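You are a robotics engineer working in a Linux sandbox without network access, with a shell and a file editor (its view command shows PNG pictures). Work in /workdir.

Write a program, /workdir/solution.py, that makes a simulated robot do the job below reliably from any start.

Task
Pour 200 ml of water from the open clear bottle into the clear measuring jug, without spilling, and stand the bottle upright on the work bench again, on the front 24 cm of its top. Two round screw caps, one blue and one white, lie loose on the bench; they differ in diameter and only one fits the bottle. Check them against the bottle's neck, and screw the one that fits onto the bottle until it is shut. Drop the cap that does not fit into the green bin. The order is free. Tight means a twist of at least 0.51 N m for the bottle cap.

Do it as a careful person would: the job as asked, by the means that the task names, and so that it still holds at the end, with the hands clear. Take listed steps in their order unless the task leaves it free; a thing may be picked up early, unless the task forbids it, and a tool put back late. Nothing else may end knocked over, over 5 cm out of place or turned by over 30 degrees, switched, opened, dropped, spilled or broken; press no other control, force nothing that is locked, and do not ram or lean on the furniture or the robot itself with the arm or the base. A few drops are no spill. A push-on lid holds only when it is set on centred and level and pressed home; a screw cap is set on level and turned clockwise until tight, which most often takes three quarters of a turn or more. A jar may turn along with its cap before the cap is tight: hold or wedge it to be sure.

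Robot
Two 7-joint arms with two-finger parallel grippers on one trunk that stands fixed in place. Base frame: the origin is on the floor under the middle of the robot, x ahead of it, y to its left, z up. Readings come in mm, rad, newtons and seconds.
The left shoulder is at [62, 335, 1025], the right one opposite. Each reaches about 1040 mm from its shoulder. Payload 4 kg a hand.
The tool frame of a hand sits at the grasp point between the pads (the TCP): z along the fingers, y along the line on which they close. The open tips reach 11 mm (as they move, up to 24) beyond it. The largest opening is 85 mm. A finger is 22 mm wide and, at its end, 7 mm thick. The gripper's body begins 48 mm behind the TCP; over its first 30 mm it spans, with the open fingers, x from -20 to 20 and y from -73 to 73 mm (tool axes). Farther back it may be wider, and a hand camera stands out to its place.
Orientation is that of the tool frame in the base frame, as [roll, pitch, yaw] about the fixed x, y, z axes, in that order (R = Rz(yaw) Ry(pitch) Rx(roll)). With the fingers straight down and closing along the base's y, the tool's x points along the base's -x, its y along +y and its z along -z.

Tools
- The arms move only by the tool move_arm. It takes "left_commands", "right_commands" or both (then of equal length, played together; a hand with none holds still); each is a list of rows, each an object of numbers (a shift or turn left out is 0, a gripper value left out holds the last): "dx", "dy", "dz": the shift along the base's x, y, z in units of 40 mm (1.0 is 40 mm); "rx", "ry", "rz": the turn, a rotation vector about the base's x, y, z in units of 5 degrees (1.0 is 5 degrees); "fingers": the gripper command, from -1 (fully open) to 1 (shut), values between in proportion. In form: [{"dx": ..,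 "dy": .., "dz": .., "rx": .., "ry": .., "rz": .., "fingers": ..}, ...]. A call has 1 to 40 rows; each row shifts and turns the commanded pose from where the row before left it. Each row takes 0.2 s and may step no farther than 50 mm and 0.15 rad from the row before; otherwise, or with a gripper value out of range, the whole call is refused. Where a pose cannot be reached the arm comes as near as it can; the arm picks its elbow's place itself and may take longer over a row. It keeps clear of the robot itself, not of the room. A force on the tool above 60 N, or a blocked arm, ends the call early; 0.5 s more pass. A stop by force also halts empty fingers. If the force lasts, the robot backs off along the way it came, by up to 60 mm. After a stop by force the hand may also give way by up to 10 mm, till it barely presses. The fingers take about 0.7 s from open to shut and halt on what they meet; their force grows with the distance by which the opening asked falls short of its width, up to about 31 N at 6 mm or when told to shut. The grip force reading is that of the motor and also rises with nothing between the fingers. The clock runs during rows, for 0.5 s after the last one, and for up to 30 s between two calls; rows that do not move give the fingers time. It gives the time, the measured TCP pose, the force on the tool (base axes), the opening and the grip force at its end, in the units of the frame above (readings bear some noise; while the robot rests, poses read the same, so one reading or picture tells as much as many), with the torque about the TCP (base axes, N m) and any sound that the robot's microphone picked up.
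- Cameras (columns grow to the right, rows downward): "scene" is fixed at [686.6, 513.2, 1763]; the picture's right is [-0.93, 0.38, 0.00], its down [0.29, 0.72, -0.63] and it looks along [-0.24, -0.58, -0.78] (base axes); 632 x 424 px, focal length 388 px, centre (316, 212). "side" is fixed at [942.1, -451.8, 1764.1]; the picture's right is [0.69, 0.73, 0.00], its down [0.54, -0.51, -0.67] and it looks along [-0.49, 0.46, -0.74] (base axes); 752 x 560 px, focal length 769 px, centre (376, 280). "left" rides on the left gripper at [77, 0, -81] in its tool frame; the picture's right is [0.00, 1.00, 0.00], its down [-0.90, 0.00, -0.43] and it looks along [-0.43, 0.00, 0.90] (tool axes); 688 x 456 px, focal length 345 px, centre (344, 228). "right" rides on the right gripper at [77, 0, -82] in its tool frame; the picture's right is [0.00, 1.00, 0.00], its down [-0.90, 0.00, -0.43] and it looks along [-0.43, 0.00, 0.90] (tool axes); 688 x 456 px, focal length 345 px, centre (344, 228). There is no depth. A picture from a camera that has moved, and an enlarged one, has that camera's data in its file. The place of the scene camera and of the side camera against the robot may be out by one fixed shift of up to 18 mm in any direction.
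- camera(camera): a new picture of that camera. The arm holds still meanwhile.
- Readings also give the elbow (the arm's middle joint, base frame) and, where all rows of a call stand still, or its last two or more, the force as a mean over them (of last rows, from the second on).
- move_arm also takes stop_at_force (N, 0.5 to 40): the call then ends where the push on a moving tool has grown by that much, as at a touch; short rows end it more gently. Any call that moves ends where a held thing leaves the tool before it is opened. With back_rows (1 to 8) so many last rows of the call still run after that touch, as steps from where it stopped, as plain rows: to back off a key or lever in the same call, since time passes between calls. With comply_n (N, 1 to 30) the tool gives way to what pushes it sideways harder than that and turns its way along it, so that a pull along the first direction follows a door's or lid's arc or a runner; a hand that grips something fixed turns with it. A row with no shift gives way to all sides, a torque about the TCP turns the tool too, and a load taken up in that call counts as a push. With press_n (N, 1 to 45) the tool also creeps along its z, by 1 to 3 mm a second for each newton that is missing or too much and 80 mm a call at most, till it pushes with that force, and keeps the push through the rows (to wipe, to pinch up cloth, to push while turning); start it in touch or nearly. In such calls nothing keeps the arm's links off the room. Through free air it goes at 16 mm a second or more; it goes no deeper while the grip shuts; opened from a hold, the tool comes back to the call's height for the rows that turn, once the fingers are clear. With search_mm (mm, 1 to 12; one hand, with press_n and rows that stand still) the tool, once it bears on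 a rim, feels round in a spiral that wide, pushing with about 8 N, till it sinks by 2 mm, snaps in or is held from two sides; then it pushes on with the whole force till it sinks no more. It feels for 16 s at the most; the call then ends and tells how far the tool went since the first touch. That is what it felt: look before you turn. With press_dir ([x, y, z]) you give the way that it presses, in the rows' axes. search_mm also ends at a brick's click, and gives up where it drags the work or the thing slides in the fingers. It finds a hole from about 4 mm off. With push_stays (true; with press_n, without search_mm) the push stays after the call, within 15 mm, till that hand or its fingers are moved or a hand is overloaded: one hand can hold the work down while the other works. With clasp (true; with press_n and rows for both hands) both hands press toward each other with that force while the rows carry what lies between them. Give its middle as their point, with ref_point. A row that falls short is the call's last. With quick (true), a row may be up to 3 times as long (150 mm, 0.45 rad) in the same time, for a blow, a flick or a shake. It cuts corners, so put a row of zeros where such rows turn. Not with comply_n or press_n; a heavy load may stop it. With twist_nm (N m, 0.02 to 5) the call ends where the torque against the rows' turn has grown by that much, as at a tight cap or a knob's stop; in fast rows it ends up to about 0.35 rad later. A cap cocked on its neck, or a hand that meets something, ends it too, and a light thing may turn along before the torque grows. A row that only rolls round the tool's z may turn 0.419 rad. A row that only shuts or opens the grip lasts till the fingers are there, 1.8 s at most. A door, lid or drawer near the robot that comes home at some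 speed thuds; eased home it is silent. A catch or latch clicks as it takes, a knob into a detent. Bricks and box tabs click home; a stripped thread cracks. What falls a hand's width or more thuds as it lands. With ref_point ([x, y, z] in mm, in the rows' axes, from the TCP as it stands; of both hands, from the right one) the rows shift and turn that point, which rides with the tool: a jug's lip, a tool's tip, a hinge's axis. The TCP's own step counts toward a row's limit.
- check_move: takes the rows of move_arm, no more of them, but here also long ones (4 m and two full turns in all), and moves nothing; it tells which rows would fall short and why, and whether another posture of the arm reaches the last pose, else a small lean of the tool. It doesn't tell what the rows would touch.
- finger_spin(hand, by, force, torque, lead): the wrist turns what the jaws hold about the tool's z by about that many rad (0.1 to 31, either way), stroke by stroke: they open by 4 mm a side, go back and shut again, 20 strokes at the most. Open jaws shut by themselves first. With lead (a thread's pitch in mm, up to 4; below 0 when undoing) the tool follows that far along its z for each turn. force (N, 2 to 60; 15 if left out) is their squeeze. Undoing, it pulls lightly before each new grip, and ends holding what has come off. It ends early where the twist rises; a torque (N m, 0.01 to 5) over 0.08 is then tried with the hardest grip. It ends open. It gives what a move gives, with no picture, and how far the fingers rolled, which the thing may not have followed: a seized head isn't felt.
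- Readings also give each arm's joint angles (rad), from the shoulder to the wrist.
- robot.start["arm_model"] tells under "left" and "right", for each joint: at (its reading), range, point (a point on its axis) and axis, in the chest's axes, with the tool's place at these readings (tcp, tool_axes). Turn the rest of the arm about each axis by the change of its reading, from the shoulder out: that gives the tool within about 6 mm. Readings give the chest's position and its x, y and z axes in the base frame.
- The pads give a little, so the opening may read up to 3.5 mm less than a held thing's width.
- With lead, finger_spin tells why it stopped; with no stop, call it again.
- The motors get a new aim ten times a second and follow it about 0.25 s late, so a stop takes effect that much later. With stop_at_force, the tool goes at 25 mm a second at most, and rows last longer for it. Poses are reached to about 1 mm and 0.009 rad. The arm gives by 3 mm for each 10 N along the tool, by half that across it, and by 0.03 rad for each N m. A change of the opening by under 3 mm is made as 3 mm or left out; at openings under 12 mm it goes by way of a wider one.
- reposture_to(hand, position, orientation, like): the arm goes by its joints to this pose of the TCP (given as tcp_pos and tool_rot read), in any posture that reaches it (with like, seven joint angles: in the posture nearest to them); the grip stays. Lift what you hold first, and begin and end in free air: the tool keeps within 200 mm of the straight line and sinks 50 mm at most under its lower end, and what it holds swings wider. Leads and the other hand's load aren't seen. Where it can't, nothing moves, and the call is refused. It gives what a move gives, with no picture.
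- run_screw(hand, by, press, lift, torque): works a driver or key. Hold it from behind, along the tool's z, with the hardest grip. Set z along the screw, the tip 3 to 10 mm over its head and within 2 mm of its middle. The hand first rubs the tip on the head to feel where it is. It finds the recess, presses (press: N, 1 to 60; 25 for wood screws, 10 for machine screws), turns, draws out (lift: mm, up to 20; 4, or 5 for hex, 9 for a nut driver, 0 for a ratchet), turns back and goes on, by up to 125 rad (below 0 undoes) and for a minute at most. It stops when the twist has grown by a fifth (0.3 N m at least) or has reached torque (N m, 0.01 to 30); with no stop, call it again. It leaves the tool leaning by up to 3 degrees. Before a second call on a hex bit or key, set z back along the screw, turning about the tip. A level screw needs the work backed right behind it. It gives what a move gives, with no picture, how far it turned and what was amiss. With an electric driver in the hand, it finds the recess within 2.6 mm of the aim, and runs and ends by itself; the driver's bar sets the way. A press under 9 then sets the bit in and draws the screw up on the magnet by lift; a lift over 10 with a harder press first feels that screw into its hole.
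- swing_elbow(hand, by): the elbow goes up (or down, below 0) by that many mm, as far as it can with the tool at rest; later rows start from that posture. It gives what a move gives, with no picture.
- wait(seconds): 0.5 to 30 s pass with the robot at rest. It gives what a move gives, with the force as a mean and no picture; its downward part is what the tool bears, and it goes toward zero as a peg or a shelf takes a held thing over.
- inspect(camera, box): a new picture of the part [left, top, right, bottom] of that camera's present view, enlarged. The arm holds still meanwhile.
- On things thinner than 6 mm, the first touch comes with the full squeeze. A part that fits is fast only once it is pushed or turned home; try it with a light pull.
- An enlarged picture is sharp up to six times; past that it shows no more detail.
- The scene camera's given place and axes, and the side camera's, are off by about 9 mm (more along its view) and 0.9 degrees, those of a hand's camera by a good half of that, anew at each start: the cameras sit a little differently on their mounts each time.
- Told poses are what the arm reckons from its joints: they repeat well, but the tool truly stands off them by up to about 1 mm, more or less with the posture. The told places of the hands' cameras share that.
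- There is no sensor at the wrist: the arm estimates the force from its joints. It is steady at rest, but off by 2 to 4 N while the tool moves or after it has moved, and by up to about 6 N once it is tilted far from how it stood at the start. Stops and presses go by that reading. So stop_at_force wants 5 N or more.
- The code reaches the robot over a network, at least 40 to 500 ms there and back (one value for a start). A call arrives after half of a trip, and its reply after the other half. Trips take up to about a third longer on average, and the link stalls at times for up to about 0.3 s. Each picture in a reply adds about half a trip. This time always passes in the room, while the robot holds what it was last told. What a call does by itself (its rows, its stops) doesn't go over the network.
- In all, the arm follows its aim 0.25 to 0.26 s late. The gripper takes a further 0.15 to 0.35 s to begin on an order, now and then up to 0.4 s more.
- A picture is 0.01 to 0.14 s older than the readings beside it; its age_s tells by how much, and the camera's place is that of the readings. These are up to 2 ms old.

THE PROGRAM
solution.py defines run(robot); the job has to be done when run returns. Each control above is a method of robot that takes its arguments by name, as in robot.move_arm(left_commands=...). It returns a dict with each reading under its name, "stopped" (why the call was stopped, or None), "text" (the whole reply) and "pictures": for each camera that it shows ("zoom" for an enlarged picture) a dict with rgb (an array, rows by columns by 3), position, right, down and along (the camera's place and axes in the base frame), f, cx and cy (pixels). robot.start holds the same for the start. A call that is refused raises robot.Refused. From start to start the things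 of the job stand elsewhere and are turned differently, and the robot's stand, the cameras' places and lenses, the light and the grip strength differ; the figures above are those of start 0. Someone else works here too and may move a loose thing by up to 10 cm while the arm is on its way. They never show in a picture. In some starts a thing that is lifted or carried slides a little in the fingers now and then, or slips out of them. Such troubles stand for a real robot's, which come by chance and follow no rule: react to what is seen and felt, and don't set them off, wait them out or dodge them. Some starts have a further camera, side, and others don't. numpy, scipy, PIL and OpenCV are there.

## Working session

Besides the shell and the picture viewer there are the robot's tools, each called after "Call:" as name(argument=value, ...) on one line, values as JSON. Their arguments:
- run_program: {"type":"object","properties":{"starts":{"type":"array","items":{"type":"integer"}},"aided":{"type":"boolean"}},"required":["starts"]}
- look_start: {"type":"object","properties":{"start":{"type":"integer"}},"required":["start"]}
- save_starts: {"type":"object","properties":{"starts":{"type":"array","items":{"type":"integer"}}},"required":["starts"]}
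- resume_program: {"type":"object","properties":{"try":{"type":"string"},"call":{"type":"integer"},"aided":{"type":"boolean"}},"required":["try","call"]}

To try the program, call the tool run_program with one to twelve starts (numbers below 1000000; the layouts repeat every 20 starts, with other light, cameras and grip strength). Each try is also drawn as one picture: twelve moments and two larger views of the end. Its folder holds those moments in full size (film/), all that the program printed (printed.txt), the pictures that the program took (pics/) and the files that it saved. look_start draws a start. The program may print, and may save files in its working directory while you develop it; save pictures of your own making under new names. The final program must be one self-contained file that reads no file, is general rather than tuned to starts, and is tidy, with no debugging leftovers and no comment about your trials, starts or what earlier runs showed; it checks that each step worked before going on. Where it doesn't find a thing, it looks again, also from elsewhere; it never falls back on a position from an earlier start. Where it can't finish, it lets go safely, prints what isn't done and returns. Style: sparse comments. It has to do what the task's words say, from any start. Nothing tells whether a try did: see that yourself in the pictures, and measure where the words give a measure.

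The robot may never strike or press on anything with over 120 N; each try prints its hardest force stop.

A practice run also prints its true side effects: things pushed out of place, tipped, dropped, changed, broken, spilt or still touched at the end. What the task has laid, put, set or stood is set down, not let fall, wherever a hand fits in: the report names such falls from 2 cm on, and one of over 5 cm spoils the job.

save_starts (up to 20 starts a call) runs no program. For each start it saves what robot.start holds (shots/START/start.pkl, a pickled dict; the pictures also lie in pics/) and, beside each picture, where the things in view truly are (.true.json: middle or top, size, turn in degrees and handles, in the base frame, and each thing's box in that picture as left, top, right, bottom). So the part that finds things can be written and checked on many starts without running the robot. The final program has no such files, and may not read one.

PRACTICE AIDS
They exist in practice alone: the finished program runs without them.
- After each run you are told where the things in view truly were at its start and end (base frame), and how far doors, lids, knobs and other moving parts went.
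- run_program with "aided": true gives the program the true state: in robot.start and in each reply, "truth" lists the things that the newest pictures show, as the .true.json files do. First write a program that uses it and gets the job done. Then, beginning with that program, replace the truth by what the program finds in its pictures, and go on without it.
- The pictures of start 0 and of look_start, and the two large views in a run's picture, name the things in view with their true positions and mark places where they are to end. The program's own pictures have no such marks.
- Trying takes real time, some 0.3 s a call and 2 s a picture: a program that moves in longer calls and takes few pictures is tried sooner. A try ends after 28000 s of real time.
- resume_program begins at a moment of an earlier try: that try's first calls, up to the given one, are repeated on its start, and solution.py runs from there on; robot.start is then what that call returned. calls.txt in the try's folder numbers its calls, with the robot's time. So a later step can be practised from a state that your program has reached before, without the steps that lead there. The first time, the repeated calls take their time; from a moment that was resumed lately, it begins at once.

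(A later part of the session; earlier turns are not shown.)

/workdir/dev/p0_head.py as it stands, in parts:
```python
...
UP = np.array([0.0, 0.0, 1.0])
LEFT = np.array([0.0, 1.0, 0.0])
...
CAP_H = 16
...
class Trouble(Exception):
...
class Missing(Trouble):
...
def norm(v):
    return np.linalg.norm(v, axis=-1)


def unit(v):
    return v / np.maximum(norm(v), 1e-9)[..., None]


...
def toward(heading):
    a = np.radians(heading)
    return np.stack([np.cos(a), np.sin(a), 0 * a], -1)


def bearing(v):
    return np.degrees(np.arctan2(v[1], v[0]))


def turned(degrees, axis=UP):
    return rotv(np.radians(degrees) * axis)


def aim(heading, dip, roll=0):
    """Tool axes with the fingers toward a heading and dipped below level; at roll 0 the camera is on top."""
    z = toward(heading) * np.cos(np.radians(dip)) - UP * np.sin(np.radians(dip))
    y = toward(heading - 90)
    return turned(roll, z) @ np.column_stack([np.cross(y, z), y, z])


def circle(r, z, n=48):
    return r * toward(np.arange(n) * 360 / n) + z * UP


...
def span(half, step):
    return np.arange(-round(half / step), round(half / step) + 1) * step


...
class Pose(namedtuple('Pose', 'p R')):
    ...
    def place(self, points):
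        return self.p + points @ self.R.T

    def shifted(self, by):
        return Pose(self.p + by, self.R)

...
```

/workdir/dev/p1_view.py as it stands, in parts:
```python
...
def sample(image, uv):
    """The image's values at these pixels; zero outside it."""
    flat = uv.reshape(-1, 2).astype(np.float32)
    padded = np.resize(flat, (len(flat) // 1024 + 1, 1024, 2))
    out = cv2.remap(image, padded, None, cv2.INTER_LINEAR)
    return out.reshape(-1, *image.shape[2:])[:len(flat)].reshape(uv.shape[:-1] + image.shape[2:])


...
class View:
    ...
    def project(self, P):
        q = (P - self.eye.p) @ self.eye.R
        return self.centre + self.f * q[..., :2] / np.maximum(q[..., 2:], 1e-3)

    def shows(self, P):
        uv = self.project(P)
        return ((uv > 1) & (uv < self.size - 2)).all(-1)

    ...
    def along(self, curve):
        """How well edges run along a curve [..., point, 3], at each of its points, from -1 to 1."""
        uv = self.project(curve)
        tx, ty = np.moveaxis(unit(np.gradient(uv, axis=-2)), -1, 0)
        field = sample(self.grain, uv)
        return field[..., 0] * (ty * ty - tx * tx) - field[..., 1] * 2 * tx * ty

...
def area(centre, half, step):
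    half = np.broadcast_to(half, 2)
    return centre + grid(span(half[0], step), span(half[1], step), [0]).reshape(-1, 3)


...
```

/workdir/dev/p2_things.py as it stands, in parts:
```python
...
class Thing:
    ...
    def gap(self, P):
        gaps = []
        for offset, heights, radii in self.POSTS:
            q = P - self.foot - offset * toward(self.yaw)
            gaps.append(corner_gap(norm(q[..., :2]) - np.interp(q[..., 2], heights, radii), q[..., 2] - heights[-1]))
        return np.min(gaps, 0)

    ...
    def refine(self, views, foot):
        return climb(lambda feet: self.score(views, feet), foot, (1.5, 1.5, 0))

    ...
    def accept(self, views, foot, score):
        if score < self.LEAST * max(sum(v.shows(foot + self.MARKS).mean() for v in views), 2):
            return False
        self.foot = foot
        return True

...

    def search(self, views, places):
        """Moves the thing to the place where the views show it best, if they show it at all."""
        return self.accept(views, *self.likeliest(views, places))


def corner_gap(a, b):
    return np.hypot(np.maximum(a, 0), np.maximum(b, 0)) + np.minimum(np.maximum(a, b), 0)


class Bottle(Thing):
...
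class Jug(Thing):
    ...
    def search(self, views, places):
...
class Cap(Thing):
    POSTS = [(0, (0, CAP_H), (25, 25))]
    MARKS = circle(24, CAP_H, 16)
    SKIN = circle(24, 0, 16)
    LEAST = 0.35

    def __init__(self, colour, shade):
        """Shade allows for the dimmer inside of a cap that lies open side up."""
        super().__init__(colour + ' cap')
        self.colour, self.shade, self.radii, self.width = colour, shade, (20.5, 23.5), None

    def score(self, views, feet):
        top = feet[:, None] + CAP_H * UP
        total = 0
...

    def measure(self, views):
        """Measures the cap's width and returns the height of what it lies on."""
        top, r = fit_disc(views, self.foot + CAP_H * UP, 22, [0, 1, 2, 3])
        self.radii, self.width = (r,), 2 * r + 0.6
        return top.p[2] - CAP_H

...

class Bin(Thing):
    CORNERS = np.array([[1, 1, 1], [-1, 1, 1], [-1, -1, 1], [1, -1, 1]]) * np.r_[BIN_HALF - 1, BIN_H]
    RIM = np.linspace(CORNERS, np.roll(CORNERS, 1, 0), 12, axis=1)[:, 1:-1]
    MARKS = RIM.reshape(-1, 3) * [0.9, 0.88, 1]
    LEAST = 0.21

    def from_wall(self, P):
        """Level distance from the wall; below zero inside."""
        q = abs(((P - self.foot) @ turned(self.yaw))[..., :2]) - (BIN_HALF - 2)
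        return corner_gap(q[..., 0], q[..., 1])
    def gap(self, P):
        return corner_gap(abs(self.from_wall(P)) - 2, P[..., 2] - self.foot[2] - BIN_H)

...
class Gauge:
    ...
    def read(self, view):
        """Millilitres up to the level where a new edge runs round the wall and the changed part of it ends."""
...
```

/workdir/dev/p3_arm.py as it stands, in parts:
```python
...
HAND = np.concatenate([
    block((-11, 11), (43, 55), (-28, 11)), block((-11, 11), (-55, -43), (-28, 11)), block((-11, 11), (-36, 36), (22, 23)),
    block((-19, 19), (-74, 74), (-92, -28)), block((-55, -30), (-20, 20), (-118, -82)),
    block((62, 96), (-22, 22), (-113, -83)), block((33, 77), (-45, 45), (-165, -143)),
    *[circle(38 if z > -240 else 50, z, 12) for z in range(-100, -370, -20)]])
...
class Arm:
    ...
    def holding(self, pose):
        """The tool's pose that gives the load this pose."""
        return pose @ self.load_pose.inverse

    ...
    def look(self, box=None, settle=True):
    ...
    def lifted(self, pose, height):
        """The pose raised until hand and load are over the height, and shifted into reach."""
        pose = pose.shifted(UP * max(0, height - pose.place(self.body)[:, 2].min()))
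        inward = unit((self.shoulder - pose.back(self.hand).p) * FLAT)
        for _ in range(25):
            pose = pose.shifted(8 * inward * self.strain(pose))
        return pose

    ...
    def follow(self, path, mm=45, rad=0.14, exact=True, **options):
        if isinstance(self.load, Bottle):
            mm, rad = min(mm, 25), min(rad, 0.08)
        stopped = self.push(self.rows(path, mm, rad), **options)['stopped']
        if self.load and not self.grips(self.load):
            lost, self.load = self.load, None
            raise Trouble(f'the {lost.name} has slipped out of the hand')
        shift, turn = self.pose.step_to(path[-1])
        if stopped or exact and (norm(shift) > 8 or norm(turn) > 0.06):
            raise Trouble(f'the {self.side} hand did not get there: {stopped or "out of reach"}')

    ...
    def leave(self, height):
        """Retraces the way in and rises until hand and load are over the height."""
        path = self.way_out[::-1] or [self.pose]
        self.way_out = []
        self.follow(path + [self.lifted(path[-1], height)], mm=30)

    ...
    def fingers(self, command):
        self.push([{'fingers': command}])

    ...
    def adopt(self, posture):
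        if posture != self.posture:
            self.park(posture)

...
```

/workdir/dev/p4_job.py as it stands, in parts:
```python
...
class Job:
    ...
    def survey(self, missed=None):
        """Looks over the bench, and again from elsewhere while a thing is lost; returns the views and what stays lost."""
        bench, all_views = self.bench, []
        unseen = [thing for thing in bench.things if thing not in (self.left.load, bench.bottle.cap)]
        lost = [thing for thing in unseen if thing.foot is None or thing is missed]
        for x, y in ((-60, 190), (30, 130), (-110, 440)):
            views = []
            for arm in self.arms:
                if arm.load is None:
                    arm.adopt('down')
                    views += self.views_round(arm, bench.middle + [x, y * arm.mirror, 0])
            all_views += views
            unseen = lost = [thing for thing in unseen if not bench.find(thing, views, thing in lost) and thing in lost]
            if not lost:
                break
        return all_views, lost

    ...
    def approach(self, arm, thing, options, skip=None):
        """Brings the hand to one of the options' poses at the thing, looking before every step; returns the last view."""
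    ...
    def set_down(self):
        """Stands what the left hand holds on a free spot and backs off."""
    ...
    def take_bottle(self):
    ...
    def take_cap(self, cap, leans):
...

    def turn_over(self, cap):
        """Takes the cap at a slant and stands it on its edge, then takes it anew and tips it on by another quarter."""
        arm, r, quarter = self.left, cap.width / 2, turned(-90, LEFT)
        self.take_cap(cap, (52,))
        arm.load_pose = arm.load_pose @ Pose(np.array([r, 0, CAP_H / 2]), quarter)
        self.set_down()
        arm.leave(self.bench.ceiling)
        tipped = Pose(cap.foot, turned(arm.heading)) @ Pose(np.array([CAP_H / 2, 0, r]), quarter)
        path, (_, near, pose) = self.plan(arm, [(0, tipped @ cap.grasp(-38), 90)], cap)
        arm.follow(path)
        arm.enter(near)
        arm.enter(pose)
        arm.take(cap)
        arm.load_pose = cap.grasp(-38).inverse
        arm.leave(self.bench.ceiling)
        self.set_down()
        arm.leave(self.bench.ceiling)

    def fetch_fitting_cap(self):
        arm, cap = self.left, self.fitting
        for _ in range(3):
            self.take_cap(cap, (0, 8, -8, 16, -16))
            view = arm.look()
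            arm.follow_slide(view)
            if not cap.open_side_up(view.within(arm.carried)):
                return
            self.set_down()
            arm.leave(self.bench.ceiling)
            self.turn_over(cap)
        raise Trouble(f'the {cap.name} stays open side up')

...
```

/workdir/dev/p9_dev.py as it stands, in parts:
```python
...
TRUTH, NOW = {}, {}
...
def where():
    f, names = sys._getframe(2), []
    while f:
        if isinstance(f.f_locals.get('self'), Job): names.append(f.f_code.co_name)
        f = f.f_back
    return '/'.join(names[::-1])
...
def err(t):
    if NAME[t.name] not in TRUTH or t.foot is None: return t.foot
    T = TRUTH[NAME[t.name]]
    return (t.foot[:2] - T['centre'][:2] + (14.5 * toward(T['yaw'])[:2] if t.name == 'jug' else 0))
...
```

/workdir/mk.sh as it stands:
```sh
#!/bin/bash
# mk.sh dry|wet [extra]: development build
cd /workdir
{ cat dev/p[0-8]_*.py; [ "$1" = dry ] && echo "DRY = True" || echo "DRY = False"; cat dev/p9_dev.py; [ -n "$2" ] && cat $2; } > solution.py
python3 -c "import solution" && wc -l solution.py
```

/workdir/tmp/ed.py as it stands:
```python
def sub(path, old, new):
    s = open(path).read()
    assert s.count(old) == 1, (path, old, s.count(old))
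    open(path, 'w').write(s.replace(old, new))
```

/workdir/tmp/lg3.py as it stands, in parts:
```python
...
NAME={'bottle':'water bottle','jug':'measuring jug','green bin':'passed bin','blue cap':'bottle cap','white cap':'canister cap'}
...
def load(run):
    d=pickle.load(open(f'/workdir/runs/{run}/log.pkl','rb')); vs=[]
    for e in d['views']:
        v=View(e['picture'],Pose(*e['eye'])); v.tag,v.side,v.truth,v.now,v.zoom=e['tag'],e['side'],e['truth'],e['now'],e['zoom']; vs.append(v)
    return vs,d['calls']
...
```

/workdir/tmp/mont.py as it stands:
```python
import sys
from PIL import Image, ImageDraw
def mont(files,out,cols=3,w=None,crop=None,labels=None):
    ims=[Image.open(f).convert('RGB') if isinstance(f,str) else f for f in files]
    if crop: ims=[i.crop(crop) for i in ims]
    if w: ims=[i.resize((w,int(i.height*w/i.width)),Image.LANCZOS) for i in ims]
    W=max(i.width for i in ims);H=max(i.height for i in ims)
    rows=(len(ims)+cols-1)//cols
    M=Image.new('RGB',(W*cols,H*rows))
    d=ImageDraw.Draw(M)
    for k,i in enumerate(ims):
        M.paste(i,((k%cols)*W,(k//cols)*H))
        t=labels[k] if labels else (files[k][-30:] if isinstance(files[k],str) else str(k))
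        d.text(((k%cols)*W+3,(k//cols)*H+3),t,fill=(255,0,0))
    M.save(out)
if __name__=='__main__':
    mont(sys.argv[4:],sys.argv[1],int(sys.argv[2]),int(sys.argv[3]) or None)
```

```bash
cd /workdir; cp -r dev old/v3_dev; python3 - <<'E'
import sys; sys.path.insert(0,'tmp')
from ed import sub
p='dev/p2_things.py'
sub(p, """        self.colour, self.shade, self.radii, self.width = colour, shade, (20.5, 23.5), None
""", """        self.colour, self.shade, self.radii = colour, shade, (20.5, 23.5)
        self.width = self.wheel = None
""")
sub(p, """    def measure(self, views):
        \"\"\"Measures the cap's width""", """    def search(self, views, places):
        \"\"\"A cap that was seen lying flat before may have fallen since and stand on its edge.\"\"\"
        flat, wheel = self.likeliest(views, places), Wheel(self)
        upright = wheel.likeliest(views, places) if self.width else flat
        self.wheel = wheel if upright[1] > flat[1] and wheel.accept(views, *upright) else None
        return self.accept(views, *(upright if self.wheel else flat))

    def measure(self, views):
        \"\"\"Measures the cap's width""")
sub(p, """class Bin(Thing):
""", """class Wheel(Thing):
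    \"\"\"A cap that stands on its edge, with its axis along the yaw.\"\"\"

    MARKS, LEAST = Cap.MARKS, Cap.LEAST

    def __init__(self, cap):
        super().__init__(cap.name)
        self.colour, self.r = cap.colour, cap.radii[0]

    def stands_out(self, view, feet):
        top, around = (np.sort(sample(getattr(view, self.colour), view.project(feet[:, None] + P)))
                       for P in (circle(5, 2 * self.r - 1, 6), circle(40, self.r, 12)))
        return np.clip(2 * (top[:, 1] - around[:, 6]), 0, 1)

    def score(self, views, feet):
        arc = self.r * (toward(span(120, 10))[:, ::-1] + UP)
        rims = np.array([arc + [x, 0, 0] for x in (-CAP_H / 2, CAP_H / 2)]) @ turned(self.yaw).T
        return sum(v.along(feet[:, None, None] + rims).mean((1, 2)) * self.stands_out(v, feet) for v in views)

    def likeliest(self, views, places):
        places = places[np.argsort(sum(self.stands_out(v, places) for v in views))[-3000:]]
        tries = {}
        for self.yaw in range(0, 180, 6):
            tries[self.yaw] = super().likeliest(views, places)
        self.yaw = max(tries, key=lambda yaw: tries[yaw][1])
        return tries[self.yaw]


class Bin(Thing):
""")
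p='dev/p4_job.py'
sub(p, """        arm.adopt('down')

        def options():
            outward = bearing(cap.foot - arm.shoulder)
""", """        arm.adopt('down')
        if cap.wheel:
            self.topple(cap, (1, -1))

        def options():
            outward = bearing(cap.foot - arm.shoulder)
""")
s=open(p).read()
a=s.index("    def turn_over(self, cap):"); b=s.index("    def fetch_fitting_cap")
s=s[:a]+'''    def topple(self, cap, sides):
        """Lays a cap that stands on its edge flat: one finger pushes it over to one of these sides."""
        arm, bench, wheel = self.left, self.bench, cap.wheel
        stroke = 40 * toward(wheel.yaw)

        def options():
            for side, finger, turn, aside in itertools.product(sides, (1, -1), span(90, 30), span(10, 10)):
                R = aim(wheel.yaw + 90 * side * finger + turn, 90)
                tip = wheel.foot - 0.65 * side * stroke + aside * toward(wheel.yaw + 90) + 1.5 * wheel.r * UP
                pose, landing = Pose(tip - R @ [0, 46 * finger, 11], R), wheel.foot + side * stroke
                room = min(bench.gap(landing, cap), landing[0] - bench.edge)
                if bench.gap(pose.shifted(side * stroke).place(HAND), cap) > 3:
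                    yield max(0, 70 - room) + abs(turn) / 10 + abs(aside) / 2, pose, 90

        self.approach(arm, wheel, options, cap)
        arm.follow([arm.pose.shifted(stroke * np.sign((wheel.foot - arm.pose.p) @ stroke))], mm=5, stop_at_force=14)
        arm.way_out = []
        arm.leave(bench.ceiling)
        cap.wheel, (cap.foot, score) = None, cap.likeliest([arm.look()], area(wheel.foot, 90, 2))
        DBG('toppled', score, cap.foot - wheel.foot, wheel.yaw)
        if score < cap.LEAST:
            raise Missing(cap)

    def turn_over(self, cap):
        """Takes the cap at a slant, stands it on its edge and tips it on by another quarter turn."""
        arm = self.left
        self.take_cap(cap, (52,))
        arm.load_pose = arm.load_pose @ Pose(np.array([cap.width / 2, 0, CAP_H / 2]), turned(-90, LEFT))
        self.set_down()
        cap.wheel = Wheel(cap)
        cap.wheel.foot, cap.wheel.yaw = cap.foot, arm.heading
        arm.leave(self.bench.ceiling)
        self.topple(cap, (1,))

'''+s[b:]
open(p,'w').write(s)
sub('dev/p3_arm.py', """        if isinstance(self.load, Bottle):
            mm, rad = min(mm, 25), min(rad, 0.08)""", """        if self.load:
            mm, rad = min(mm, 25), min(rad, 0.08)""")
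E
cat > tmp/a3.py <<'E'
from lg3 import *
import glob
def DBG(*a): pass
import lg3; lg3.DBG=DBG
for run in sys.argv[1:]:
    vs,calls=load(run)
    groups=[];last=None
    for i,v in enumerate(vs):
        if 'views_round' in v.tag:
            if last!=i-1 or (v.side=='left' and groups[-1][-1].side=='right'): groups.append([])
            groups[-1].append(v); last=i
    for g in groups[:4]:
        T=g[-1].truth; out=[]
        for col,sh,r in (('blue',0,20.6),('white',2,23.9)):
            t=T[NAME[col+' cap']]
            if t['centre'][2]>950: continue
            cap=Cap(col,sh); cap.radii=(r,); cap.width=2*r+.6
            places=area(np.array([600,-30,880.]),(280,690),3); c=np.r_[t['centre'][:2],880]
            t0=time.time()
            rat=lambda f,s: round(float(s/max(sum(v.shows(f+cap.MARKS).mean() for v in g),2)),2)
            tr=rat(*cap.refine(g,c)); fp=cap.likeliest(g,places[norm(places-c)>30]); w=Wheel(cap); wf=w.likeliest(g,places)
            out.append(f"{col} tilt {t['tilt']} flat {tr} FP {rat(*fp)} ({fp[1]:.1f}) wheel {rat(*wf)} ({wf[1]:.1f}) d={norm(wf[0]-c):.0f} yaw {w.yaw} t={time.time()-t0:.0f}")
        print(run,len(g),' | '.join(out),flush=True)
E
nproc; for r in "015_start18 015_start3" "014_start13 015_start5" "014_start15 015_start12" "014_start16 015_start19" "014_start17 015_start16"; do python3 tmp/a3.py $r > tmp/a3_${r%% *}.txt 2>&1 & done; wait; cat tmp/a3_*.txt
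```

```text
2
014_start13 10 blue tilt 0 flat 0.7 FP 0.17 (1.5) wheel 0.18 (1.5) d=348 yaw 162 t=29 | white tilt 0 flat 0.85 FP 0.23 (1.8) wheel 0.27 (1.6) d=348 yaw 90 t=28
014_start13 10 blue tilt 180 flat 0.59 FP 0.17 (1.3) wheel 0.18 (1.5) d=406 yaw 12 t=29 | white tilt 180 flat 0.5 FP 0.23 (1.8) wheel 0.23 (1.8) d=568 yaw 162 t=28
014_start13 10 blue tilt 180 flat 0.59 FP 0.2 (1.2) wheel 0.2 (1.7) d=374 yaw 156 t=43 | white tilt 180 flat 0.51 FP 0.28 (1.7) wheel 0.18 (1.3) d=402 yaw 0 t=47
015_start5 10 blue tilt 0 flat 0.74 FP 0.19 (1.5) wheel 0.32 (1.9) d=195 yaw 132 t=49 | white tilt 0 flat 0.84 FP 0.2 (1.7) wheel 0.3 (1.5) d=456 yaw 108 t=33
014_start15 10 blue tilt 0 flat 0.71 FP 0.22 (1.8) wheel 0.16 (1.4) d=375 yaw 6 t=29 | white tilt 0 flat 0.82 FP 0.2 (1.7) wheel 0.31 (1.9) d=384 yaw 114 t=28
014_start15 10 blue tilt 0 flat 0.61 FP 0.24 (1.4) wheel 0.17 (1.5) d=350 yaw 12 t=29 | white tilt 180 flat 0.66 FP 0.24 (1.6) wheel 0.18 (1.3) d=67 yaw 12 t=30
014_start15 10 blue tilt 0 flat 0.14 FP 0.28 (1.5) wheel 0.21 (2.1) d=353 yaw 168 t=43 | white tilt 180 flat 0.13 FP 0.18 (1.8) wheel 0.37 (1.5) d=783 yaw 6 t=46
014_start15 10 blue tilt 0 flat 0.59 FP 0.25 (1.5) wheel 0.18 (1.6) d=353 yaw 168 t=49 | white tilt 180 flat 0.62 FP 0.28 (1.5) wheel 0.2 (1.4) d=66 yaw 12 t=35
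015_start12 10 blue tilt 0 flat 0.73 FP 0.2 (1.6) wheel 0.26 (1.6) d=547 yaw 6 t=18 | white tilt 0 flat 0.78 FP 0.26 (1.3) wheel 0.24 (1.4) d=406 yaw 96 t=18
014_start16 10 blue tilt 0 flat 0.72 FP 0.18 (1.4) wheel 0.25 (1.4) d=530 yaw 6 t=30 | white tilt 0 flat 0.71 FP 0.16 (1.6) wheel 0.34 (1.9) d=387 yaw 90 t=27
014_start16 10 blue tilt 180 flat 0.64 FP 0.16 (1.3) wheel 0.18 (1.6) d=358 yaw 12 t=29 | white tilt 180 flat 0.59 FP 0.15 (1.5) wheel 0.27 (1.6) d=166 yaw 174 t=29
014_start16 9 white tilt 180 flat 0.48 FP 0.18 (1.1) wheel 0.14 (1.1) d=311 yaw 30 t=41
014_start16 6 white tilt 180 flat 0.45 FP 0.18 (1.1) wheel 0.25 (1.0) d=637 yaw 72 t=27
015_start19 10 blue tilt 0 flat 0.8 FP 0.21 (1.7) wheel 0.21 (1.7) d=349 yaw 168 t=48 | white tilt 0 flat 0.81 FP 0.22 (1.8) wheel 0.3 (1.8) d=438 yaw 174 t=42
014_start17 10 blue tilt 0 flat 0.7 FP 0.2 (1.6) wheel 0.16 (1.3) d=351 yaw 168 t=30 | white tilt 0 flat 0.75 FP 0.33 (1.8) wheel 0.35 (2.1) d=408 yaw 96 t=26
014_start17 10 blue tilt 180 flat 0.65 FP 0.2 (1.2) wheel 0.18 (1.1) d=449 yaw 12 t=30 | white tilt 180 flat 0.62 FP 0.22 (1.7) wheel 0.15 (1.5) d=327 yaw 0 t=28
014_start17 10 blue tilt 0 flat 0.64 FP 0.23 (1.4) wheel 0.21 (1.3) d=453 yaw 6 t=43 | white tilt 180 flat 0.63 FP 0.21 (1.8) wheel 0.27 (1.4) d=241 yaw 102 t=46
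014_start17 10 blue tilt 180 flat 0.64 FP 0.21 (1.3) wheel 0.22 (1.3) d=451 yaw 6 t=47 | white tilt 180 flat 0.61 FP 0.23 (1.8) wheel 0.3 (1.4) d=251 yaw 96 t=36
015_start16 10 blue tilt 0 flat 0.73 FP 0.18 (1.4) wheel 0.18 (1.4) d=351 yaw 174 t=17 | white tilt 0 flat 0.72 FP 0.16 (1.6) wheel 0.34 (1.8) d=404 yaw 96 t=18
015_start16 10 blue tilt 0 flat 0.56 FP 0.21 (1.2) wheel 0.21 (1.8) d=345 yaw 12 t=17 | white tilt 0 flat 0.55 FP 0.15 (1.5) wheel 0.26 (1.6) d=456 yaw 0 t=18
015_start18 10 blue tilt 0 flat 0.72 FP 0.26 (2.1) wheel 0.15 (1.4) d=379 yaw 6 t=28 | white tilt 0 flat 0.78 FP 0.16 (1.4) wheel 0.27 (1.6) d=360 yaw 120 t=28
015_start18 10 white tilt 90 flat 0.14 FP 0.35 (2.0) wheel 0.42 (3.4) d=1 yaw 144 t=28
015_start18 10 white tilt 90 flat 0.13 FP 0.35 (2.0) wheel 0.44 (3.5) d=1 yaw 144 t=30
015_start18 10 white tilt 90 flat 0.14 FP 0.34 (2.0) wheel 0.45 (3.6) d=2 yaw 144 t=44
015_start3 10 blue tilt 0 flat 0.67 FP 0.22 (1.7) wheel 0.21 (1.7) d=115 yaw 6 t=49 | white tilt 0 flat 0.65 FP 0.19 (1.5) wheel 0.27 (1.7) d=361 yaw 96 t=48
```

```bash
cd /workdir; cat > tmp/a4.py <<'E'
from lg3 import *
def groups_of(run):
    vs,calls=load(run); groups=[];last=None
    for i,v in enumerate(vs):
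        if 'views_round' in v.tag:
            if last!=i-1 or (v.side=='left' and groups[-1][-1].side=='right'): groups.append([])
            groups[-1].append(v); last=i
    return groups
def mk(kind):
    class W(Wheel):
        def score(self, views, feet):
            arc = self.r * (toward(span(120, 10))[:, ::-1] + UP)
            rims = np.array([arc + [x, 0, 0] for x in (-CAP_H / 2, CAP_H / 2)]) @ turned(self.yaw).T
            a=[(v.along(feet[:, None, None] + rims),self.stands_out(v, feet)) for v in views]
            if kind==0: return sum(x.mean((1,2))*g for x,g in a)
            if kind==1: return sum(x.mean(2).min(1)*g for x,g in a)
            tot=sum(x*g[:,None,None] for x,g in a)
            if kind==2: return tot[...,:24].reshape(-1,2,3,8).mean(3).min((1,2))
            if kind==3: return np.sort(tot.reshape(len(feet),-1))[:,:25].mean(1)
    return W
for run,k,col in [('015_start18',1,'white'),('014_start15',2,'white'),('014_start17',0,'white'),('014_start16',0,'white'),('015_start5',0,'blue'),('014_start15',2,'blue')][int(sys.argv[1])::2]:
    g=groups_of(run)[k]; cap=Cap(col,0); cap.radii=(23.9 if col=='white' else 20.6,)
    places=area(np.array([600,-30,880.]),(280,690),3)
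    for kind in range(4):
        w=mk(kind)(cap); f,s=w.likeliest(g,places)
        print(run,col,kind,f.round(),round(float(s),2),round(float(s/max(sum(v.shows(f+cap.MARKS).mean() for v in g),2)),2),flush=True)
E
python3 tmp/a4.py 0 > tmp/o0.txt & python3 tmp/a4.py 1 > tmp/o1.txt; wait; cat tmp/o0.txt tmp/o1.txt
```

```text
015_start18 white 0 [587. 110. 880.] 3.37 0.42
015_start18 white 1 [586. 109. 880.] 3.1 0.39
015_start18 white 2 [586. 109. 880.] 2.19 0.27
015_start18 white 3 [586. 110. 880.] 1.82 0.23
014_start17 white 0 [719. 200. 880.] 2.08 0.35
014_start17 white 1 [725. 202. 880.] 1.62 0.28
014_start17 white 2 [710. 202. 880.] 1.51 0.25
014_start17 white 3 [715. 204. 880.] 1.13 0.19
015_start5 blue 0 [663. 238. 880.] 1.93 0.32
015_start5 blue 1 [658. 239. 880.] 1.39 0.23
015_start5 blue 2 [ 655. -352.  880.] 1.0 0.17
015_start5 blue 3 [ 652. -355.  880.] 0.86 0.14
014_start15 white 0 [ 653. -530.  880.] 1.48 0.37
014_start15 white 1 [ 653. -530.  880.] 1.31 0.33
014_start15 white 2 [ 652. -530.  880.] 1.08 0.27
014_start15 white 3 [ 653. -530.  880.] 1.1 0.27
014_start16 white 0 [822. 102. 880.] 1.89 0.34
014_start16 white 1 [822. 102. 880.] 1.49 0.27
014_start16 white 2 [822. 102. 880.] 1.21 0.21
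014_start16 white 3 [821. 103. 880.] 1.01 0.18
014_start15 blue 0 [ 654. -137.  880.] 2.1 0.21
014_start15 blue 1 [ 654. -137.  880.] 1.67 0.17
014_start15 blue 2 [ 755. -114.  880.] 1.16 0.16
014_start15 blue 3 [ 758. -114.  880.] 1.17 0.16
```

```bash
cd /workdir; python3 - <<'E'
s=open('tmp/a4.py').read()
a=s.index("def mk(kind)"); b=s.index("for run,k,col")
s=s[:a]+'''def mk(kind):
    class W(Wheel):
        def stands_out(self, view, feet):
            image=getattr(view, self.colour)
            top, around = (np.sort(sample(image, view.project(feet[:, None] + P)))
                           for P in (circle(5, 2 * self.r - 1, 6), circle(40, self.r, 12)))
            if not hasattr(view,'med'+self.colour): setattr(view,'med'+self.colour,np.percentile(image,[50,70]))
            m=getattr(view,'med'+self.colour)
            ref=[np.maximum(around[:,6],m[0]),np.maximum(around[:,6],m[1]),around[:,9],around[:,10]][kind]
            return np.clip(2 * (top[:, 1] - ref), 0, 1)
    return W
'''+s[b:]
open('tmp/a4.py','w').write(s)
E
python3 tmp/a4.py 0 > tmp/o0.txt & python3 tmp/a4.py 1 > tmp/o1.txt; wait; cat tmp/o0.txt tmp/o1.txt
```

```text
015_start18 white 0 [587. 110. 880.] 3.37 0.42
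015_start18 white 1 [587. 110. 880.] 3.37 0.42
015_start18 white 2 [587. 110. 880.] 3.37 0.42
015_start18 white 3 [587. 110. 880.] 3.37 0.42
014_start17 white 0 [546.  80. 880.] 1.18 0.15
014_start17 white 1 [519. -60. 880.] 1.0 0.1
014_start17 white 2 [795. 347. 880.] 1.01 0.21
014_start17 white 3 [659. 378. 880.] 0.85 0.2
015_start5 blue 0 [663. 238. 880.] 1.93 0.32
015_start5 blue 1 [663. 238. 880.] 1.93 0.32
015_start5 blue 2 [ 655. -147.  880.] 1.13 0.13
015_start5 blue 3 [779.  10. 880.] 0.97 0.13
014_start15 white 0 [570. 181. 880.] 1.18 0.24
014_start15 white 1 [558. 214. 880.] 1.14 0.26
014_start15 white 2 [556. 222. 880.] 1.11 0.26
014_start15 white 3 [556. 204. 880.] 1.08 0.24
014_start16 white 0 [328.   9. 880.] 1.05 0.13
014_start16 white 1 [552. -34. 880.] 0.88 0.09
014_start16 white 2 [788.  72. 880.] 1.06 0.16
014_start16 white 3 [ 766. -224.  880.] 0.86 0.14
014_start15 blue 0 [ 654. -137.  880.] 2.1 0.21
014_start15 blue 1 [ 654. -137.  880.] 2.1 0.21
014_start15 blue 2 [ 657. -129.  880.] 1.51 0.15
014_start15 blue 3 [ 654. -128.  880.] 1.04 0.1
```

```bash
cd /workdir; python3 - <<'E'
import sys; sys.path.insert(0,'tmp')
from ed import sub
p='dev/p2_things.py'
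sub(p,"(top[:, 1] - around[:, 6])","(top[:, 1] - around[:, 10])")
sub(p,"MARKS, LEAST = Cap.MARKS, Cap.LEAST","MARKS, LEAST = Cap.MARKS, 0.3")
sub(p,"    LEAST = 0.35\n","    LEAST = 0.38\n")
sub(p,"""        self.wheel = wheel if upright[1] > flat[1] and wheel.accept(views, *upright) else None
        return self.accept(views, *(upright if self.wheel else flat))
""","""        if upright[1] > flat[1] and wheel.accept(views, *upright):
            self.wheel, self.foot = wheel, wheel.foot
            return True
        self.wheel = None
        return self.accept(views, *flat)
""")
sub('dev/p9_dev.py',"if NAME[t.name] not in TRUTH or t.foot is None: return t.foot","if NAME[t.name] not in TRUTH or t.foot is None: return t.foot\n    if getattr(t, 'wheel', None): return ('wheel', t.wheel.yaw, t.foot[:2] - TRUTH[NAME[t.name]]['centre'][:2])")
E
cat > dev/x_drop.py <<'E'

RNG = np.random.default_rng()
def drop(self, cap, where):
    arm = self.left
    self.take_cap(cap, (52,))
    target = where()
    high = arm.lifted(arm.holding(Pose(np.r_[target[:2], self.bench.z], turned(arm.heading) @ turned(-RNG.uniform(70, 100), LEFT))), self.bench.ceiling)
    arm.follow([high], exact=False)
    arm.load = None
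    arm.fingers(-1)
    arm.look()
    DBG('dropped', cap.name, target, TRUTH[NAME[cap.name]])
    raise Trouble('test drop')
_shut, _bin = Job.shut_bottle, Job.bin_spare_cap
def shut_bottle(self):
    if not hasattr(self, 'd1'):
        self.d1 = True
        drop(self, self.fitting, lambda: np.array([self.bench.edge + RNG.uniform(100, 160), RNG.uniform(80, 220)]))
    _shut(self)
def bin_spare_cap(self):
    if not hasattr(self, 'd2'):
        self.d2 = True
        drop(self, self.spare, lambda: self.bench.bin.foot[:2] + RNG.uniform(100, 150) * unit(np.array([480, -30]) - self.bench.bin.foot[:2]))
    _bin(self)
Job.shut_bottle, Job.bin_spare_cap = shut_bottle, bin_spare_cap
def no_pour(self):
    if self.left.load is None: self.take_bottle()
Job.pour = no_pour
E
./mk.sh dry dev/x_drop.py
```

```text
1482 solution.py
```

Call:
run_program(starts=[0,2,7,10,11,17], aided=true)

```text
start 0: the program ran to its end; ended at 989 s after 651 calls; force stops 0; side effects: water bottle/cap tipped; water bottle/cap is still touched; picture: runs/016_start0/film.png
truly, at the start (base frame, mm): water bottle middle [589.0, -1.0, 979.0], turned 41.0 degrees; measuring jug middle [587.0, -279.0, 952.0], turned -86.0 degrees; bench front edge top [500.0, -100.0, 880.0], turned 180.0 degrees; canister cap middle [480.0, -80.0, 888.0], turned 180.0 degrees; passed bin middle [657.0, 162.0, 910.0], turned 44.0 degrees; bottle cap middle [480.0, 120.0, 888.0], turned 180.0 degrees
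truly, at the end (base frame, mm): water bottle middle [487.0, 301.0, 979.0], turned 24.0 degrees; measuring jug middle [587.0, -279.0, 952.0], turned -86.0 degrees; bench front edge top [500.0, -100.0, 880.0], turned 180.0 degrees; canister cap middle [480.0, -80.0, 888.0], turned 180.0 degrees; passed bin middle [657.0, 162.0, 910.0], turned 44.0 degrees; tester power switch middle [697.0, -390.0, 966.0], turned to 0.0 degrees (shut 0.0, open 90.0); green start button middle [695.0, -210.0, 961.0], slid to -0.0 (shut 0.0, open 4.0); rework bin middle [730.0, 335.0, 910.0], turned 180.0 degrees
truly, parts that move: yellow read button slides from 0 (shut) to 4 (open) mm: -0 at the start, -0 to -0 on the way, -0 at the end; green start button slides from 0 (shut) to 4 (open) mm: -0 at the start, -0 to -0 on the way, -0 at the end; tester power switch turns from 0 (shut) to 90 (open) degrees: 0 at the start, 0 to 0 on the way, 0 at the end; tester lid turns from 0 (shut) to 100 (open) degrees: 100 at the start, 100 to 100 on the way, 100 at the end; test probes slides from 0 (shut) to 3 (open) mm: -0 at the start, -0 to -0 on the way, -0 at the end
The collar of the neck is 41 mm wide: the blue cap (41 mm) fits, the white cap (48 mm) does not.
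Trouble: test drop.
Trouble: the blue cap is not found.
Trouble: the blue cap is not found.
Trouble: the blue cap is not found.
Trouble: the blue cap is not found.
py", line 1368, in attempt
    self.recover()
    ~~~~~~~~~~~~^^
  File "solution.py", line 1357, in recover
    lost = self.survey(missed)[1]
           ~~~~~~~~~~~^^^^^^^^
  File "solution.py", line 904, in survey
    views += self.views_round(arm, bench.middle + [x, y * arm.mirror, 0])
             ~~~~~~~~~~~~~~~~^^^^^^^^^^^^^^^^^^^^^^^^^^^^^^^^^^^^^^^^^^^^
  File "solution.py", line 883, in views_round
    views = [arm.look()]
             ~~~~~~~~^^
  File "solution.py", line 1420, in look
    v = _look(self, box, settle)
  File "solution.py", line 735, in look
    picture = self.call('camera', camera=self.side)['pictures'][self.side]
              ~~~~~~~~~^^^^^^^^^^^^^^^^^^^^^^^^^^^^
  File "solution.py", line 1409, in call
    if len(LOG['calls']) > 650: raise RuntimeError('call budget')
                                ^^^^^^^^^^^^^^^^^^^^^^^^^^^^^^^^^
RuntimeError: call budget

start 2: the program ran to its end; ended at 969 s after 651 calls; force stops 0; side effects: water bottle/cap tipped; water bottle/cap is still touched; picture: runs/016_start2/film.png
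truly, at the start (base frame, mm): water bottle middle [585.0, 54.0, 979.0], turned 40.0 degrees; measuring jug middle [558.0, -213.0, 952.0], turned 11.0 degrees; bench front edge top [500.0, -100.0, 880.0], turned 180.0 degrees; canister cap middle [480.0, -80.0, 888.0], turned 180.0 degrees; passed bin middle [730.0, 200.0, 910.0], turned 180.0 degrees; bottle cap middle [480.0, 120.0, 888.0], turned 180.0 degrees; green start button middle [695.0, -210.0, 961.0], slid to -0.0 (shut 0.0, open 4.0)
truly, at the end (base frame, mm): water bottle middle [487.0, 301.0, 979.0], turned 30.0 degrees; measuring jug middle [558.0, -213.0, 952.0], turned 11.0 degrees; bench front edge top [500.0, -100.0, 880.0], turned 180.0 degrees; canister cap middle [480.0, -80.0, 888.0], turned 180.0 degrees; passed bin middle [730.0, 200.0, 910.0], turned 180.0 degrees; tester power switch middle [697.0, -390.0, 966.0], turned to 0.0 degrees (shut 0.0, open 90.0); green start button middle [695.0, -210.0, 961.0], slid to -0.0 (shut 0.0, open 4.0); rework bin middle [730.0, 335.0, 910.0], turned 180.0 degrees
truly, parts that move: green start button slides from 0 (shut) to 4 (open) mm: -0 at the start, -0 to -0 on the way, -0 at the end; yellow read button slides from 0 (shut) to 4 (open) mm: -0 at the start, -0 to -0 on the way, -0 at the end; tester power switch turns from 0 (shut) to 90 (open) degrees: 0 at the start, 0 to 0 on the way, 0 at the end; tester lid turns from 0 (shut) to 100 (open) degrees: 100 at the start, 100 to 100 on the way, 100 at the end; test probes slides from 0 (shut) to 3 (open) mm: -0 at the start, -0 to -0 on the way, -0 at the end
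The collar of the neck is 42 mm wide: the blue cap (41 mm) fits, the white cap (48 mm) does not.
Trouble: the blue cap has slipped out of the hand.
Trouble: the blue cap is not found.
Trouble: the blue cap is not found.
Trouble: the blue cap is not found.
Trouble: the blue cap is not found.
dle + [x, y * arm.mirror, 0])
             ~~~~~~~~~~~~~~~~^^^^^^^^^^^^^^^^^^^^^^^^^^^^^^^^^^^^^^^^^^^^
  File "solution.py", line 885, in views_round
    path = arm.route([arm.vantage(target, bearing(target - arm.shoulder) + side * arm.mirror)])
  File "solution.py", line 799, in route
    return next((path for path in paths if self.reaches(path + way[1:])), None)
  File "solution.py", line 799, in <genexpr>
    return next((path for path in paths if self.reaches(path + way[1:])), None)
                                           ~~~~~~~~~~~~^^^^^^^^^^^^^^^^
  File "solution.py", line 788, in reaches
    reply = self.call('check_move', **{self.side + '_commands': self.rows(path, 1000, 1.5)})
  File "solution.py", line 1409, in call
    if len(LOG['calls']) > 650: raise RuntimeError('call budget')
                                ^^^^^^^^^^^^^^^^^^^^^^^^^^^^^^^^^
RuntimeError: call budget

start 7: the program ran to its end; ended at 941 s after 651 calls; force stops 0; side effects: water bottle/cap tipped; water bottle/cap is still touched; picture: runs/016_start7/film.png
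truly, at the start (base frame, mm): water bottle middle [603.0, 61.0, 979.0], turned -133.0 degrees; measuring jug middle [545.0, -200.0, 952.0], turned 180.0 degrees; bench front edge top [500.0, -100.0, 880.0], turned 180.0 degrees; canister cap middle [480.0, -80.0, 888.0], turned 180.0 degrees; passed bin middle [730.0, 200.0, 910.0], turned 180.0 degrees; bottle cap middle [480.0, 120.0, 888.0], turned 180.0 degrees; green start button middle [695.0, -210.0, 961.0], slid to -0.0 (shut 0.0, open 4.0)
truly, at the end (base frame, mm): water bottle middle [486.0, 303.0, 979.0], turned -150.0 degrees; measuring jug middle [545.0, -200.0, 952.0], turned 180.0 degrees; bench front edge top [500.0, -100.0, 880.0], turned 180.0 degrees; canister cap middle [480.0, -80.0, 888.0], turned 180.0 degrees; passed bin middle [730.0, 200.0, 910.0], turned 180.0 degrees; tester power switch middle [697.0, -390.0, 966.0], turned to 0.0 degrees (shut 0.0, open 90.0); green start button middle [695.0, -210.0, 961.0], slid to -0.0 (shut 0.0, open 4.0); rework bin middle [730.0, 335.0, 910.0], turned 180.0 degrees
truly, parts that move: green start button slides from 0 (shut) to 4 (open) mm: -0 at the start, -0 to -0 on the way, -0 at the end; yellow read button slides from 0 (shut) to 4 (open) mm: -0 at the start, -0 to -0 on the way, -0 at the end; tester power switch turns from 0 (shut) to 90 (open) degrees: 0 at the start, 0 to 0 on the way, 0 at the end; tester lid turns from 0 (shut) to 100 (open) degrees: 100 at the start, 100 to 100 on the way, 100 at the end; test probes slides from 0 (shut) to 3 (open) mm: -0 at the start, -0 to -0 on the way, -0 at the end
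The collar of the neck is 43 mm wide: the blue cap (41 mm) fits, the white cap (48 mm) does not.
Trouble: test drop.
Trouble: the blue cap is not found.
Trouble: the blue cap is not found.
Trouble: the blue cap is not found.
Trouble: the blue cap is not found.
py", line 1368, in attempt
    self.recover()
    ~~~~~~~~~~~~^^
  File "solution.py", line 1357, in recover
    lost = self.survey(missed)[1]
           ~~~~~~~~~~~^^^^^^^^
  File "solution.py", line 904, in survey
    views += self.views_round(arm, bench.middle + [x, y * arm.mirror, 0])
             ~~~~~~~~~~~~~~~~^^^^^^^^^^^^^^^^^^^^^^^^^^^^^^^^^^^^^^^^^^^^
  File "solution.py", line 883, in views_round
    views = [arm.look()]
             ~~~~~~~~^^
  File "solution.py", line 1420, in look
    v = _look(self, box, settle)
  File "solution.py", line 735, in look
    picture = self.call('camera', camera=self.side)['pictures'][self.side]
              ~~~~~~~~~^^^^^^^^^^^^^^^^^^^^^^^^^^^^
  File "solution.py", line 1409, in call
    if len(LOG['calls']) > 650: raise RuntimeError('call budget')
                                ^^^^^^^^^^^^^^^^^^^^^^^^^^^^^^^^^
RuntimeError: call budget

start 10: the program ran to its end; ended at 946 s after 651 calls; force stops 0; side effects: water bottle/cap tipped; water bottle/cap on the floor; picture: runs/016_start10/film.png
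truly, at the start (base frame, mm): water bottle middle [524.0, -120.0, 979.0], turned 114.0 degrees; measuring jug middle [512.0, -298.0, 952.0], turned -149.0 degrees; bench front edge top [450.0, -150.0, 880.0], turned -180.0 degrees; canister cap middle [430.0, -130.0, 888.0], turned -180.0 degrees; passed bin middle [649.0, 117.0, 910.0], turned -147.0 degrees; bottle cap middle [430.0, 70.0, 888.0], turned -180.0 degrees; green start button middle [645.0, -260.0, 961.0], slid to -0.0 (shut 0.0, open 4.0)
truly, at the end (base frame, mm): water bottle middle [437.0, 261.0, 979.0], turned 103.0 degrees; measuring jug middle [512.0, -298.0, 952.0], turned -149.0 degrees; bench front edge top [450.0, -150.0, 880.0], turned -180.0 degrees; canister cap middle [430.0, -130.0, 888.0], turned -180.0 degrees; passed bin middle [649.0, 117.0, 910.0], turned -147.0 degrees; tester power switch middle [647.0, -440.0, 966.0], turned to 0.0 degrees (shut 0.0, open 90.0); green start button middle [645.0, -260.0, 961.0], slid to -0.0 (shut 0.0, open 4.0); rework bin middle [680.0, 285.0, 910.0], turned -180.0 degrees; circuit board middle [680.0, 510.0, 889.0], turned -98.0 degrees
truly, parts that move: green start button slides from 0 (shut) to 4 (open) mm: -0 at the start, -0 to -0 on the way, -0 at the end; yellow read button slides from 0 (shut) to 4 (open) mm: -0 at the start, -0 to -0 on the way, -0 at the end; tester power switch turns from 0 (shut) to 90 (open) degrees: 0 at the start, 0 to 0 on the way, 0 at the end; test probes slides from 0 (shut) to 3 (open) mm: -0 at the start, -0 to -0 on the way, -0 at the end; tester lid turns from 0 (shut) to 100 (open) degrees: 100 at the start, 100 to 100 on the way, 100 at the end
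The collar of the neck is 41 mm wide: the blue cap (41 mm) fits, the white cap (48 mm) does not.
Trouble: test drop.
Trouble: the blue cap is not found.
Trouble: the blue cap is not found.
Trouble: the blue cap is not found.
Trouble: the blue cap is not found.
py", line 1368, in attempt
    self.recover()
    ~~~~~~~~~~~~^^
  File "solution.py", line 1357, in recover
    lost = self.survey(missed)[1]
           ~~~~~~~~~~~^^^^^^^^
  File "solution.py", line 904, in survey
    views += self.views_round(arm, bench.middle + [x, y * arm.mirror, 0])
             ~~~~~~~~~~~~~~~~^^^^^^^^^^^^^^^^^^^^^^^^^^^^^^^^^^^^^^^^^^^^
  File "solution.py", line 883, in views_round
    views = [arm.look()]
             ~~~~~~~~^^
  File "solution.py", line 1420, in look
    v = _look(self, box, settle)
  File "solution.py", line 735, in look
    picture = self.call('camera', camera=self.side)['pictures'][self.side]
              ~~~~~~~~~^^^^^^^^^^^^^^^^^^^^^^^^^^^^
  File "solution.py", line 1409, in call
    if len(LOG['calls']) > 650: raise RuntimeError('call budget')
                                ^^^^^^^^^^^^^^^^^^^^^^^^^^^^^^^^^
RuntimeError: call budget

start 11: the program ran to its end; ended at 1053 s after 651 calls; force stops 0; side effects: water bottle/cap tipped; water bottle/cap is still touched; picture: runs/016_start11/film.png
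truly, at the start (base frame, mm): water bottle middle [564.0, -97.0, 979.0], turned 173.0 degrees; measuring jug middle [562.0, -393.0, 952.0], turned 131.0 degrees; bench front edge top [500.0, -150.0, 880.0], turned 180.0 degrees; canister cap middle [480.0, -130.0, 888.0], turned 180.0 degrees; passed bin middle [730.0, 150.0, 910.0], turned 180.0 degrees; bottle cap middle [480.0, 70.0, 888.0], turned 180.0 degrees
truly, at the end (base frame, mm): water bottle middle [488.0, 260.0, 979.0], turned 163.0 degrees; measuring jug middle [562.0, -393.0, 952.0], turned 131.0 degrees; bench front edge top [500.0, -150.0, 880.0], turned 180.0 degrees; canister cap middle [480.0, -130.0, 888.0], turned 180.0 degrees; passed bin middle [730.0, 150.0, 910.0], turned 180.0 degrees; tester power switch middle [697.0, -440.0, 966.0], turned to 0.0 degrees (shut 0.0, open 90.0); green start button middle [695.0, -260.0, 961.0], slid to -0.0 (shut 0.0, open 4.0)
truly, parts that move: yellow read button slides from 0 (shut) to 4 (open) mm: -0 at the start, -0 to -0 on the way, -0 at the end; green start button slides from 0 (shut) to 4 (open) mm: -0 at the start, -0 to -0 on the way, -0 at the end; tester power switch turns from 0 (shut) to 90 (open) degrees: 0 at the start, 0 to 0 on the way, 0 at the end; test probes slides from 0 (shut) to 3 (open) mm: -0 at the start, -0 to -0 on the way, -0 at the end; tester lid turns from 0 (shut) to 100 (open) degrees: 100 at the start, 100 to 100 on the way, 100 at the end
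The collar of the neck is 42 mm wide: the blue cap (41 mm) fits, the white cap (48 mm) does not.
Trouble: test drop.
Trouble: the blue cap is not found.
Trouble: the blue cap is not found.
Trouble: the blue cap is not found.
Trouble: the blue cap is not found.
dle + [x, y * arm.mirror, 0])
             ~~~~~~~~~~~~~~~~^^^^^^^^^^^^^^^^^^^^^^^^^^^^^^^^^^^^^^^^^^^^
  File "solution.py", line 885, in views_round
    path = arm.route([arm.vantage(target, bearing(target - arm.shoulder) + side * arm.mirror)])
  File "solution.py", line 799, in route
    return next((path for path in paths if self.reaches(path + way[1:])), None)
  File "solution.py", line 799, in <genexpr>
    return next((path for path in paths if self.reaches(path + way[1:])), None)
                                           ~~~~~~~~~~~~^^^^^^^^^^^^^^^^
  File "solution.py", line 788, in reaches
    reply = self.call('check_move', **{self.side + '_commands': self.rows(path, 1000, 1.5)})
  File "solution.py", line 1409, in call
    if len(LOG['calls']) > 650: raise RuntimeError('call budget')
                                ^^^^^^^^^^^^^^^^^^^^^^^^^^^^^^^^^
RuntimeError: call budget

start 17: the program ran to its end; ended at 964 s after 651 calls; force stops 0; side effects: water bottle/cap tipped; water can/cap was dropped, not set down; picture: runs/016_start17/film.png
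truly, at the start (base frame, mm): water bottle middle [546.0, -45.0, 979.0], turned -94.0 degrees; measuring jug middle [562.0, -341.0, 952.0], turned -13.0 degrees; bench front edge top [500.0, -150.0, 880.0], turned 180.0 degrees; canister cap middle [480.0, -130.0, 888.0], turned 180.0 degrees; passed bin middle [633.0, 107.0, 910.0], turned 21.0 degrees; bottle cap middle [480.0, 70.0, 888.0], turned 180.0 degrees
truly, at the end (base frame, mm): water bottle middle [487.0, 279.0, 979.0], turned -105.0 degrees; measuring jug middle [562.0, -341.0, 952.0], turned -13.0 degrees; bench front edge top [500.0, -150.0, 880.0], turned 180.0 degrees; canister cap middle [478.0, 31.0, 888.0], turned -17.0 degrees; passed bin middle [633.0, 107.0, 910.0], turned 21.0 degrees; tester power switch middle [697.0, -440.0, 966.0], turned to 0.0 degrees (shut 0.0, open 90.0); green start button middle [695.0, -260.0, 961.0], slid to -0.0 (shut 0.0, open 4.0)
truly, parts that move: yellow read button slides from 0 (shut) to 4 (open) mm: -0 at the start, -0 to -0 on the way, -0 at the end; green start button slides from 0 (shut) to 4 (open) mm: -0 at the start, -0 to -0 on the way, -0 at the end; tester power switch turns from 0 (shut) to 90 (open) degrees: 0 at the start, 0 to 0 on the way, 0 at the end; tester lid turns from 0 (shut) to 100 (open) degrees: 100 at the start, 100 to 100 on the way, 100 at the end; test probes slides from 0 (shut) to 3 (open) mm: -0 at the start, -0 to -0 on the way, -0 at the end
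The collar of the neck is 42 mm wide: the blue cap (41 mm) fits, the white cap (47 mm) does not.
Trouble: test drop.
Trouble: the blue cap is not found.
Trouble: the left hand has no clear way.
Trouble: the left hand has no clear way.
Trouble: the left hand has no clear way.
Trouble: test drop.
Trouble: the left hand has no clear way.
  ~~~~~~~~~~~~~~~~^^
  File "solution.py", line 1340, in clear_hands
    self.withdraw()
    ~~~~~~~~~~~~~^^
  File "solution.py", line 929, in withdraw
    arm.leave(self.bench.ceiling)
    ~~~~~~~~~^^^^^^^^^^^^^^^^^^^^
  File "solution.py", line 828, in leave
    self.follow(path + [self.lifted(path[-1], height)], mm=30)
    ~~~~~~~~~~~^^^^^^^^^^^^^^^^^^^^^^^^^^^^^^^^^^^^^^^^^^^^^^^
  File "solution.py", line 811, in follow
    stopped = self.push(self.rows(path, mm, rad), **options)['stopped']
              ~~~~~~~~~^^^^^^^^^^^^^^^^^^^^^^^^^^^^^^^^^^^^^
  File "solution.py", line 803, in push
    reply = self.call('move_arm', **{self.side + '_commands': rows[first:first + 40]}, **options)
  File "solution.py", line 1409, in call
    if len(LOG['calls']) > 650: raise RuntimeError('call budget')
                                ^^^^^^^^^^^^^^^^^^^^^^^^^^^^^^^^^
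RuntimeError: call budget
```

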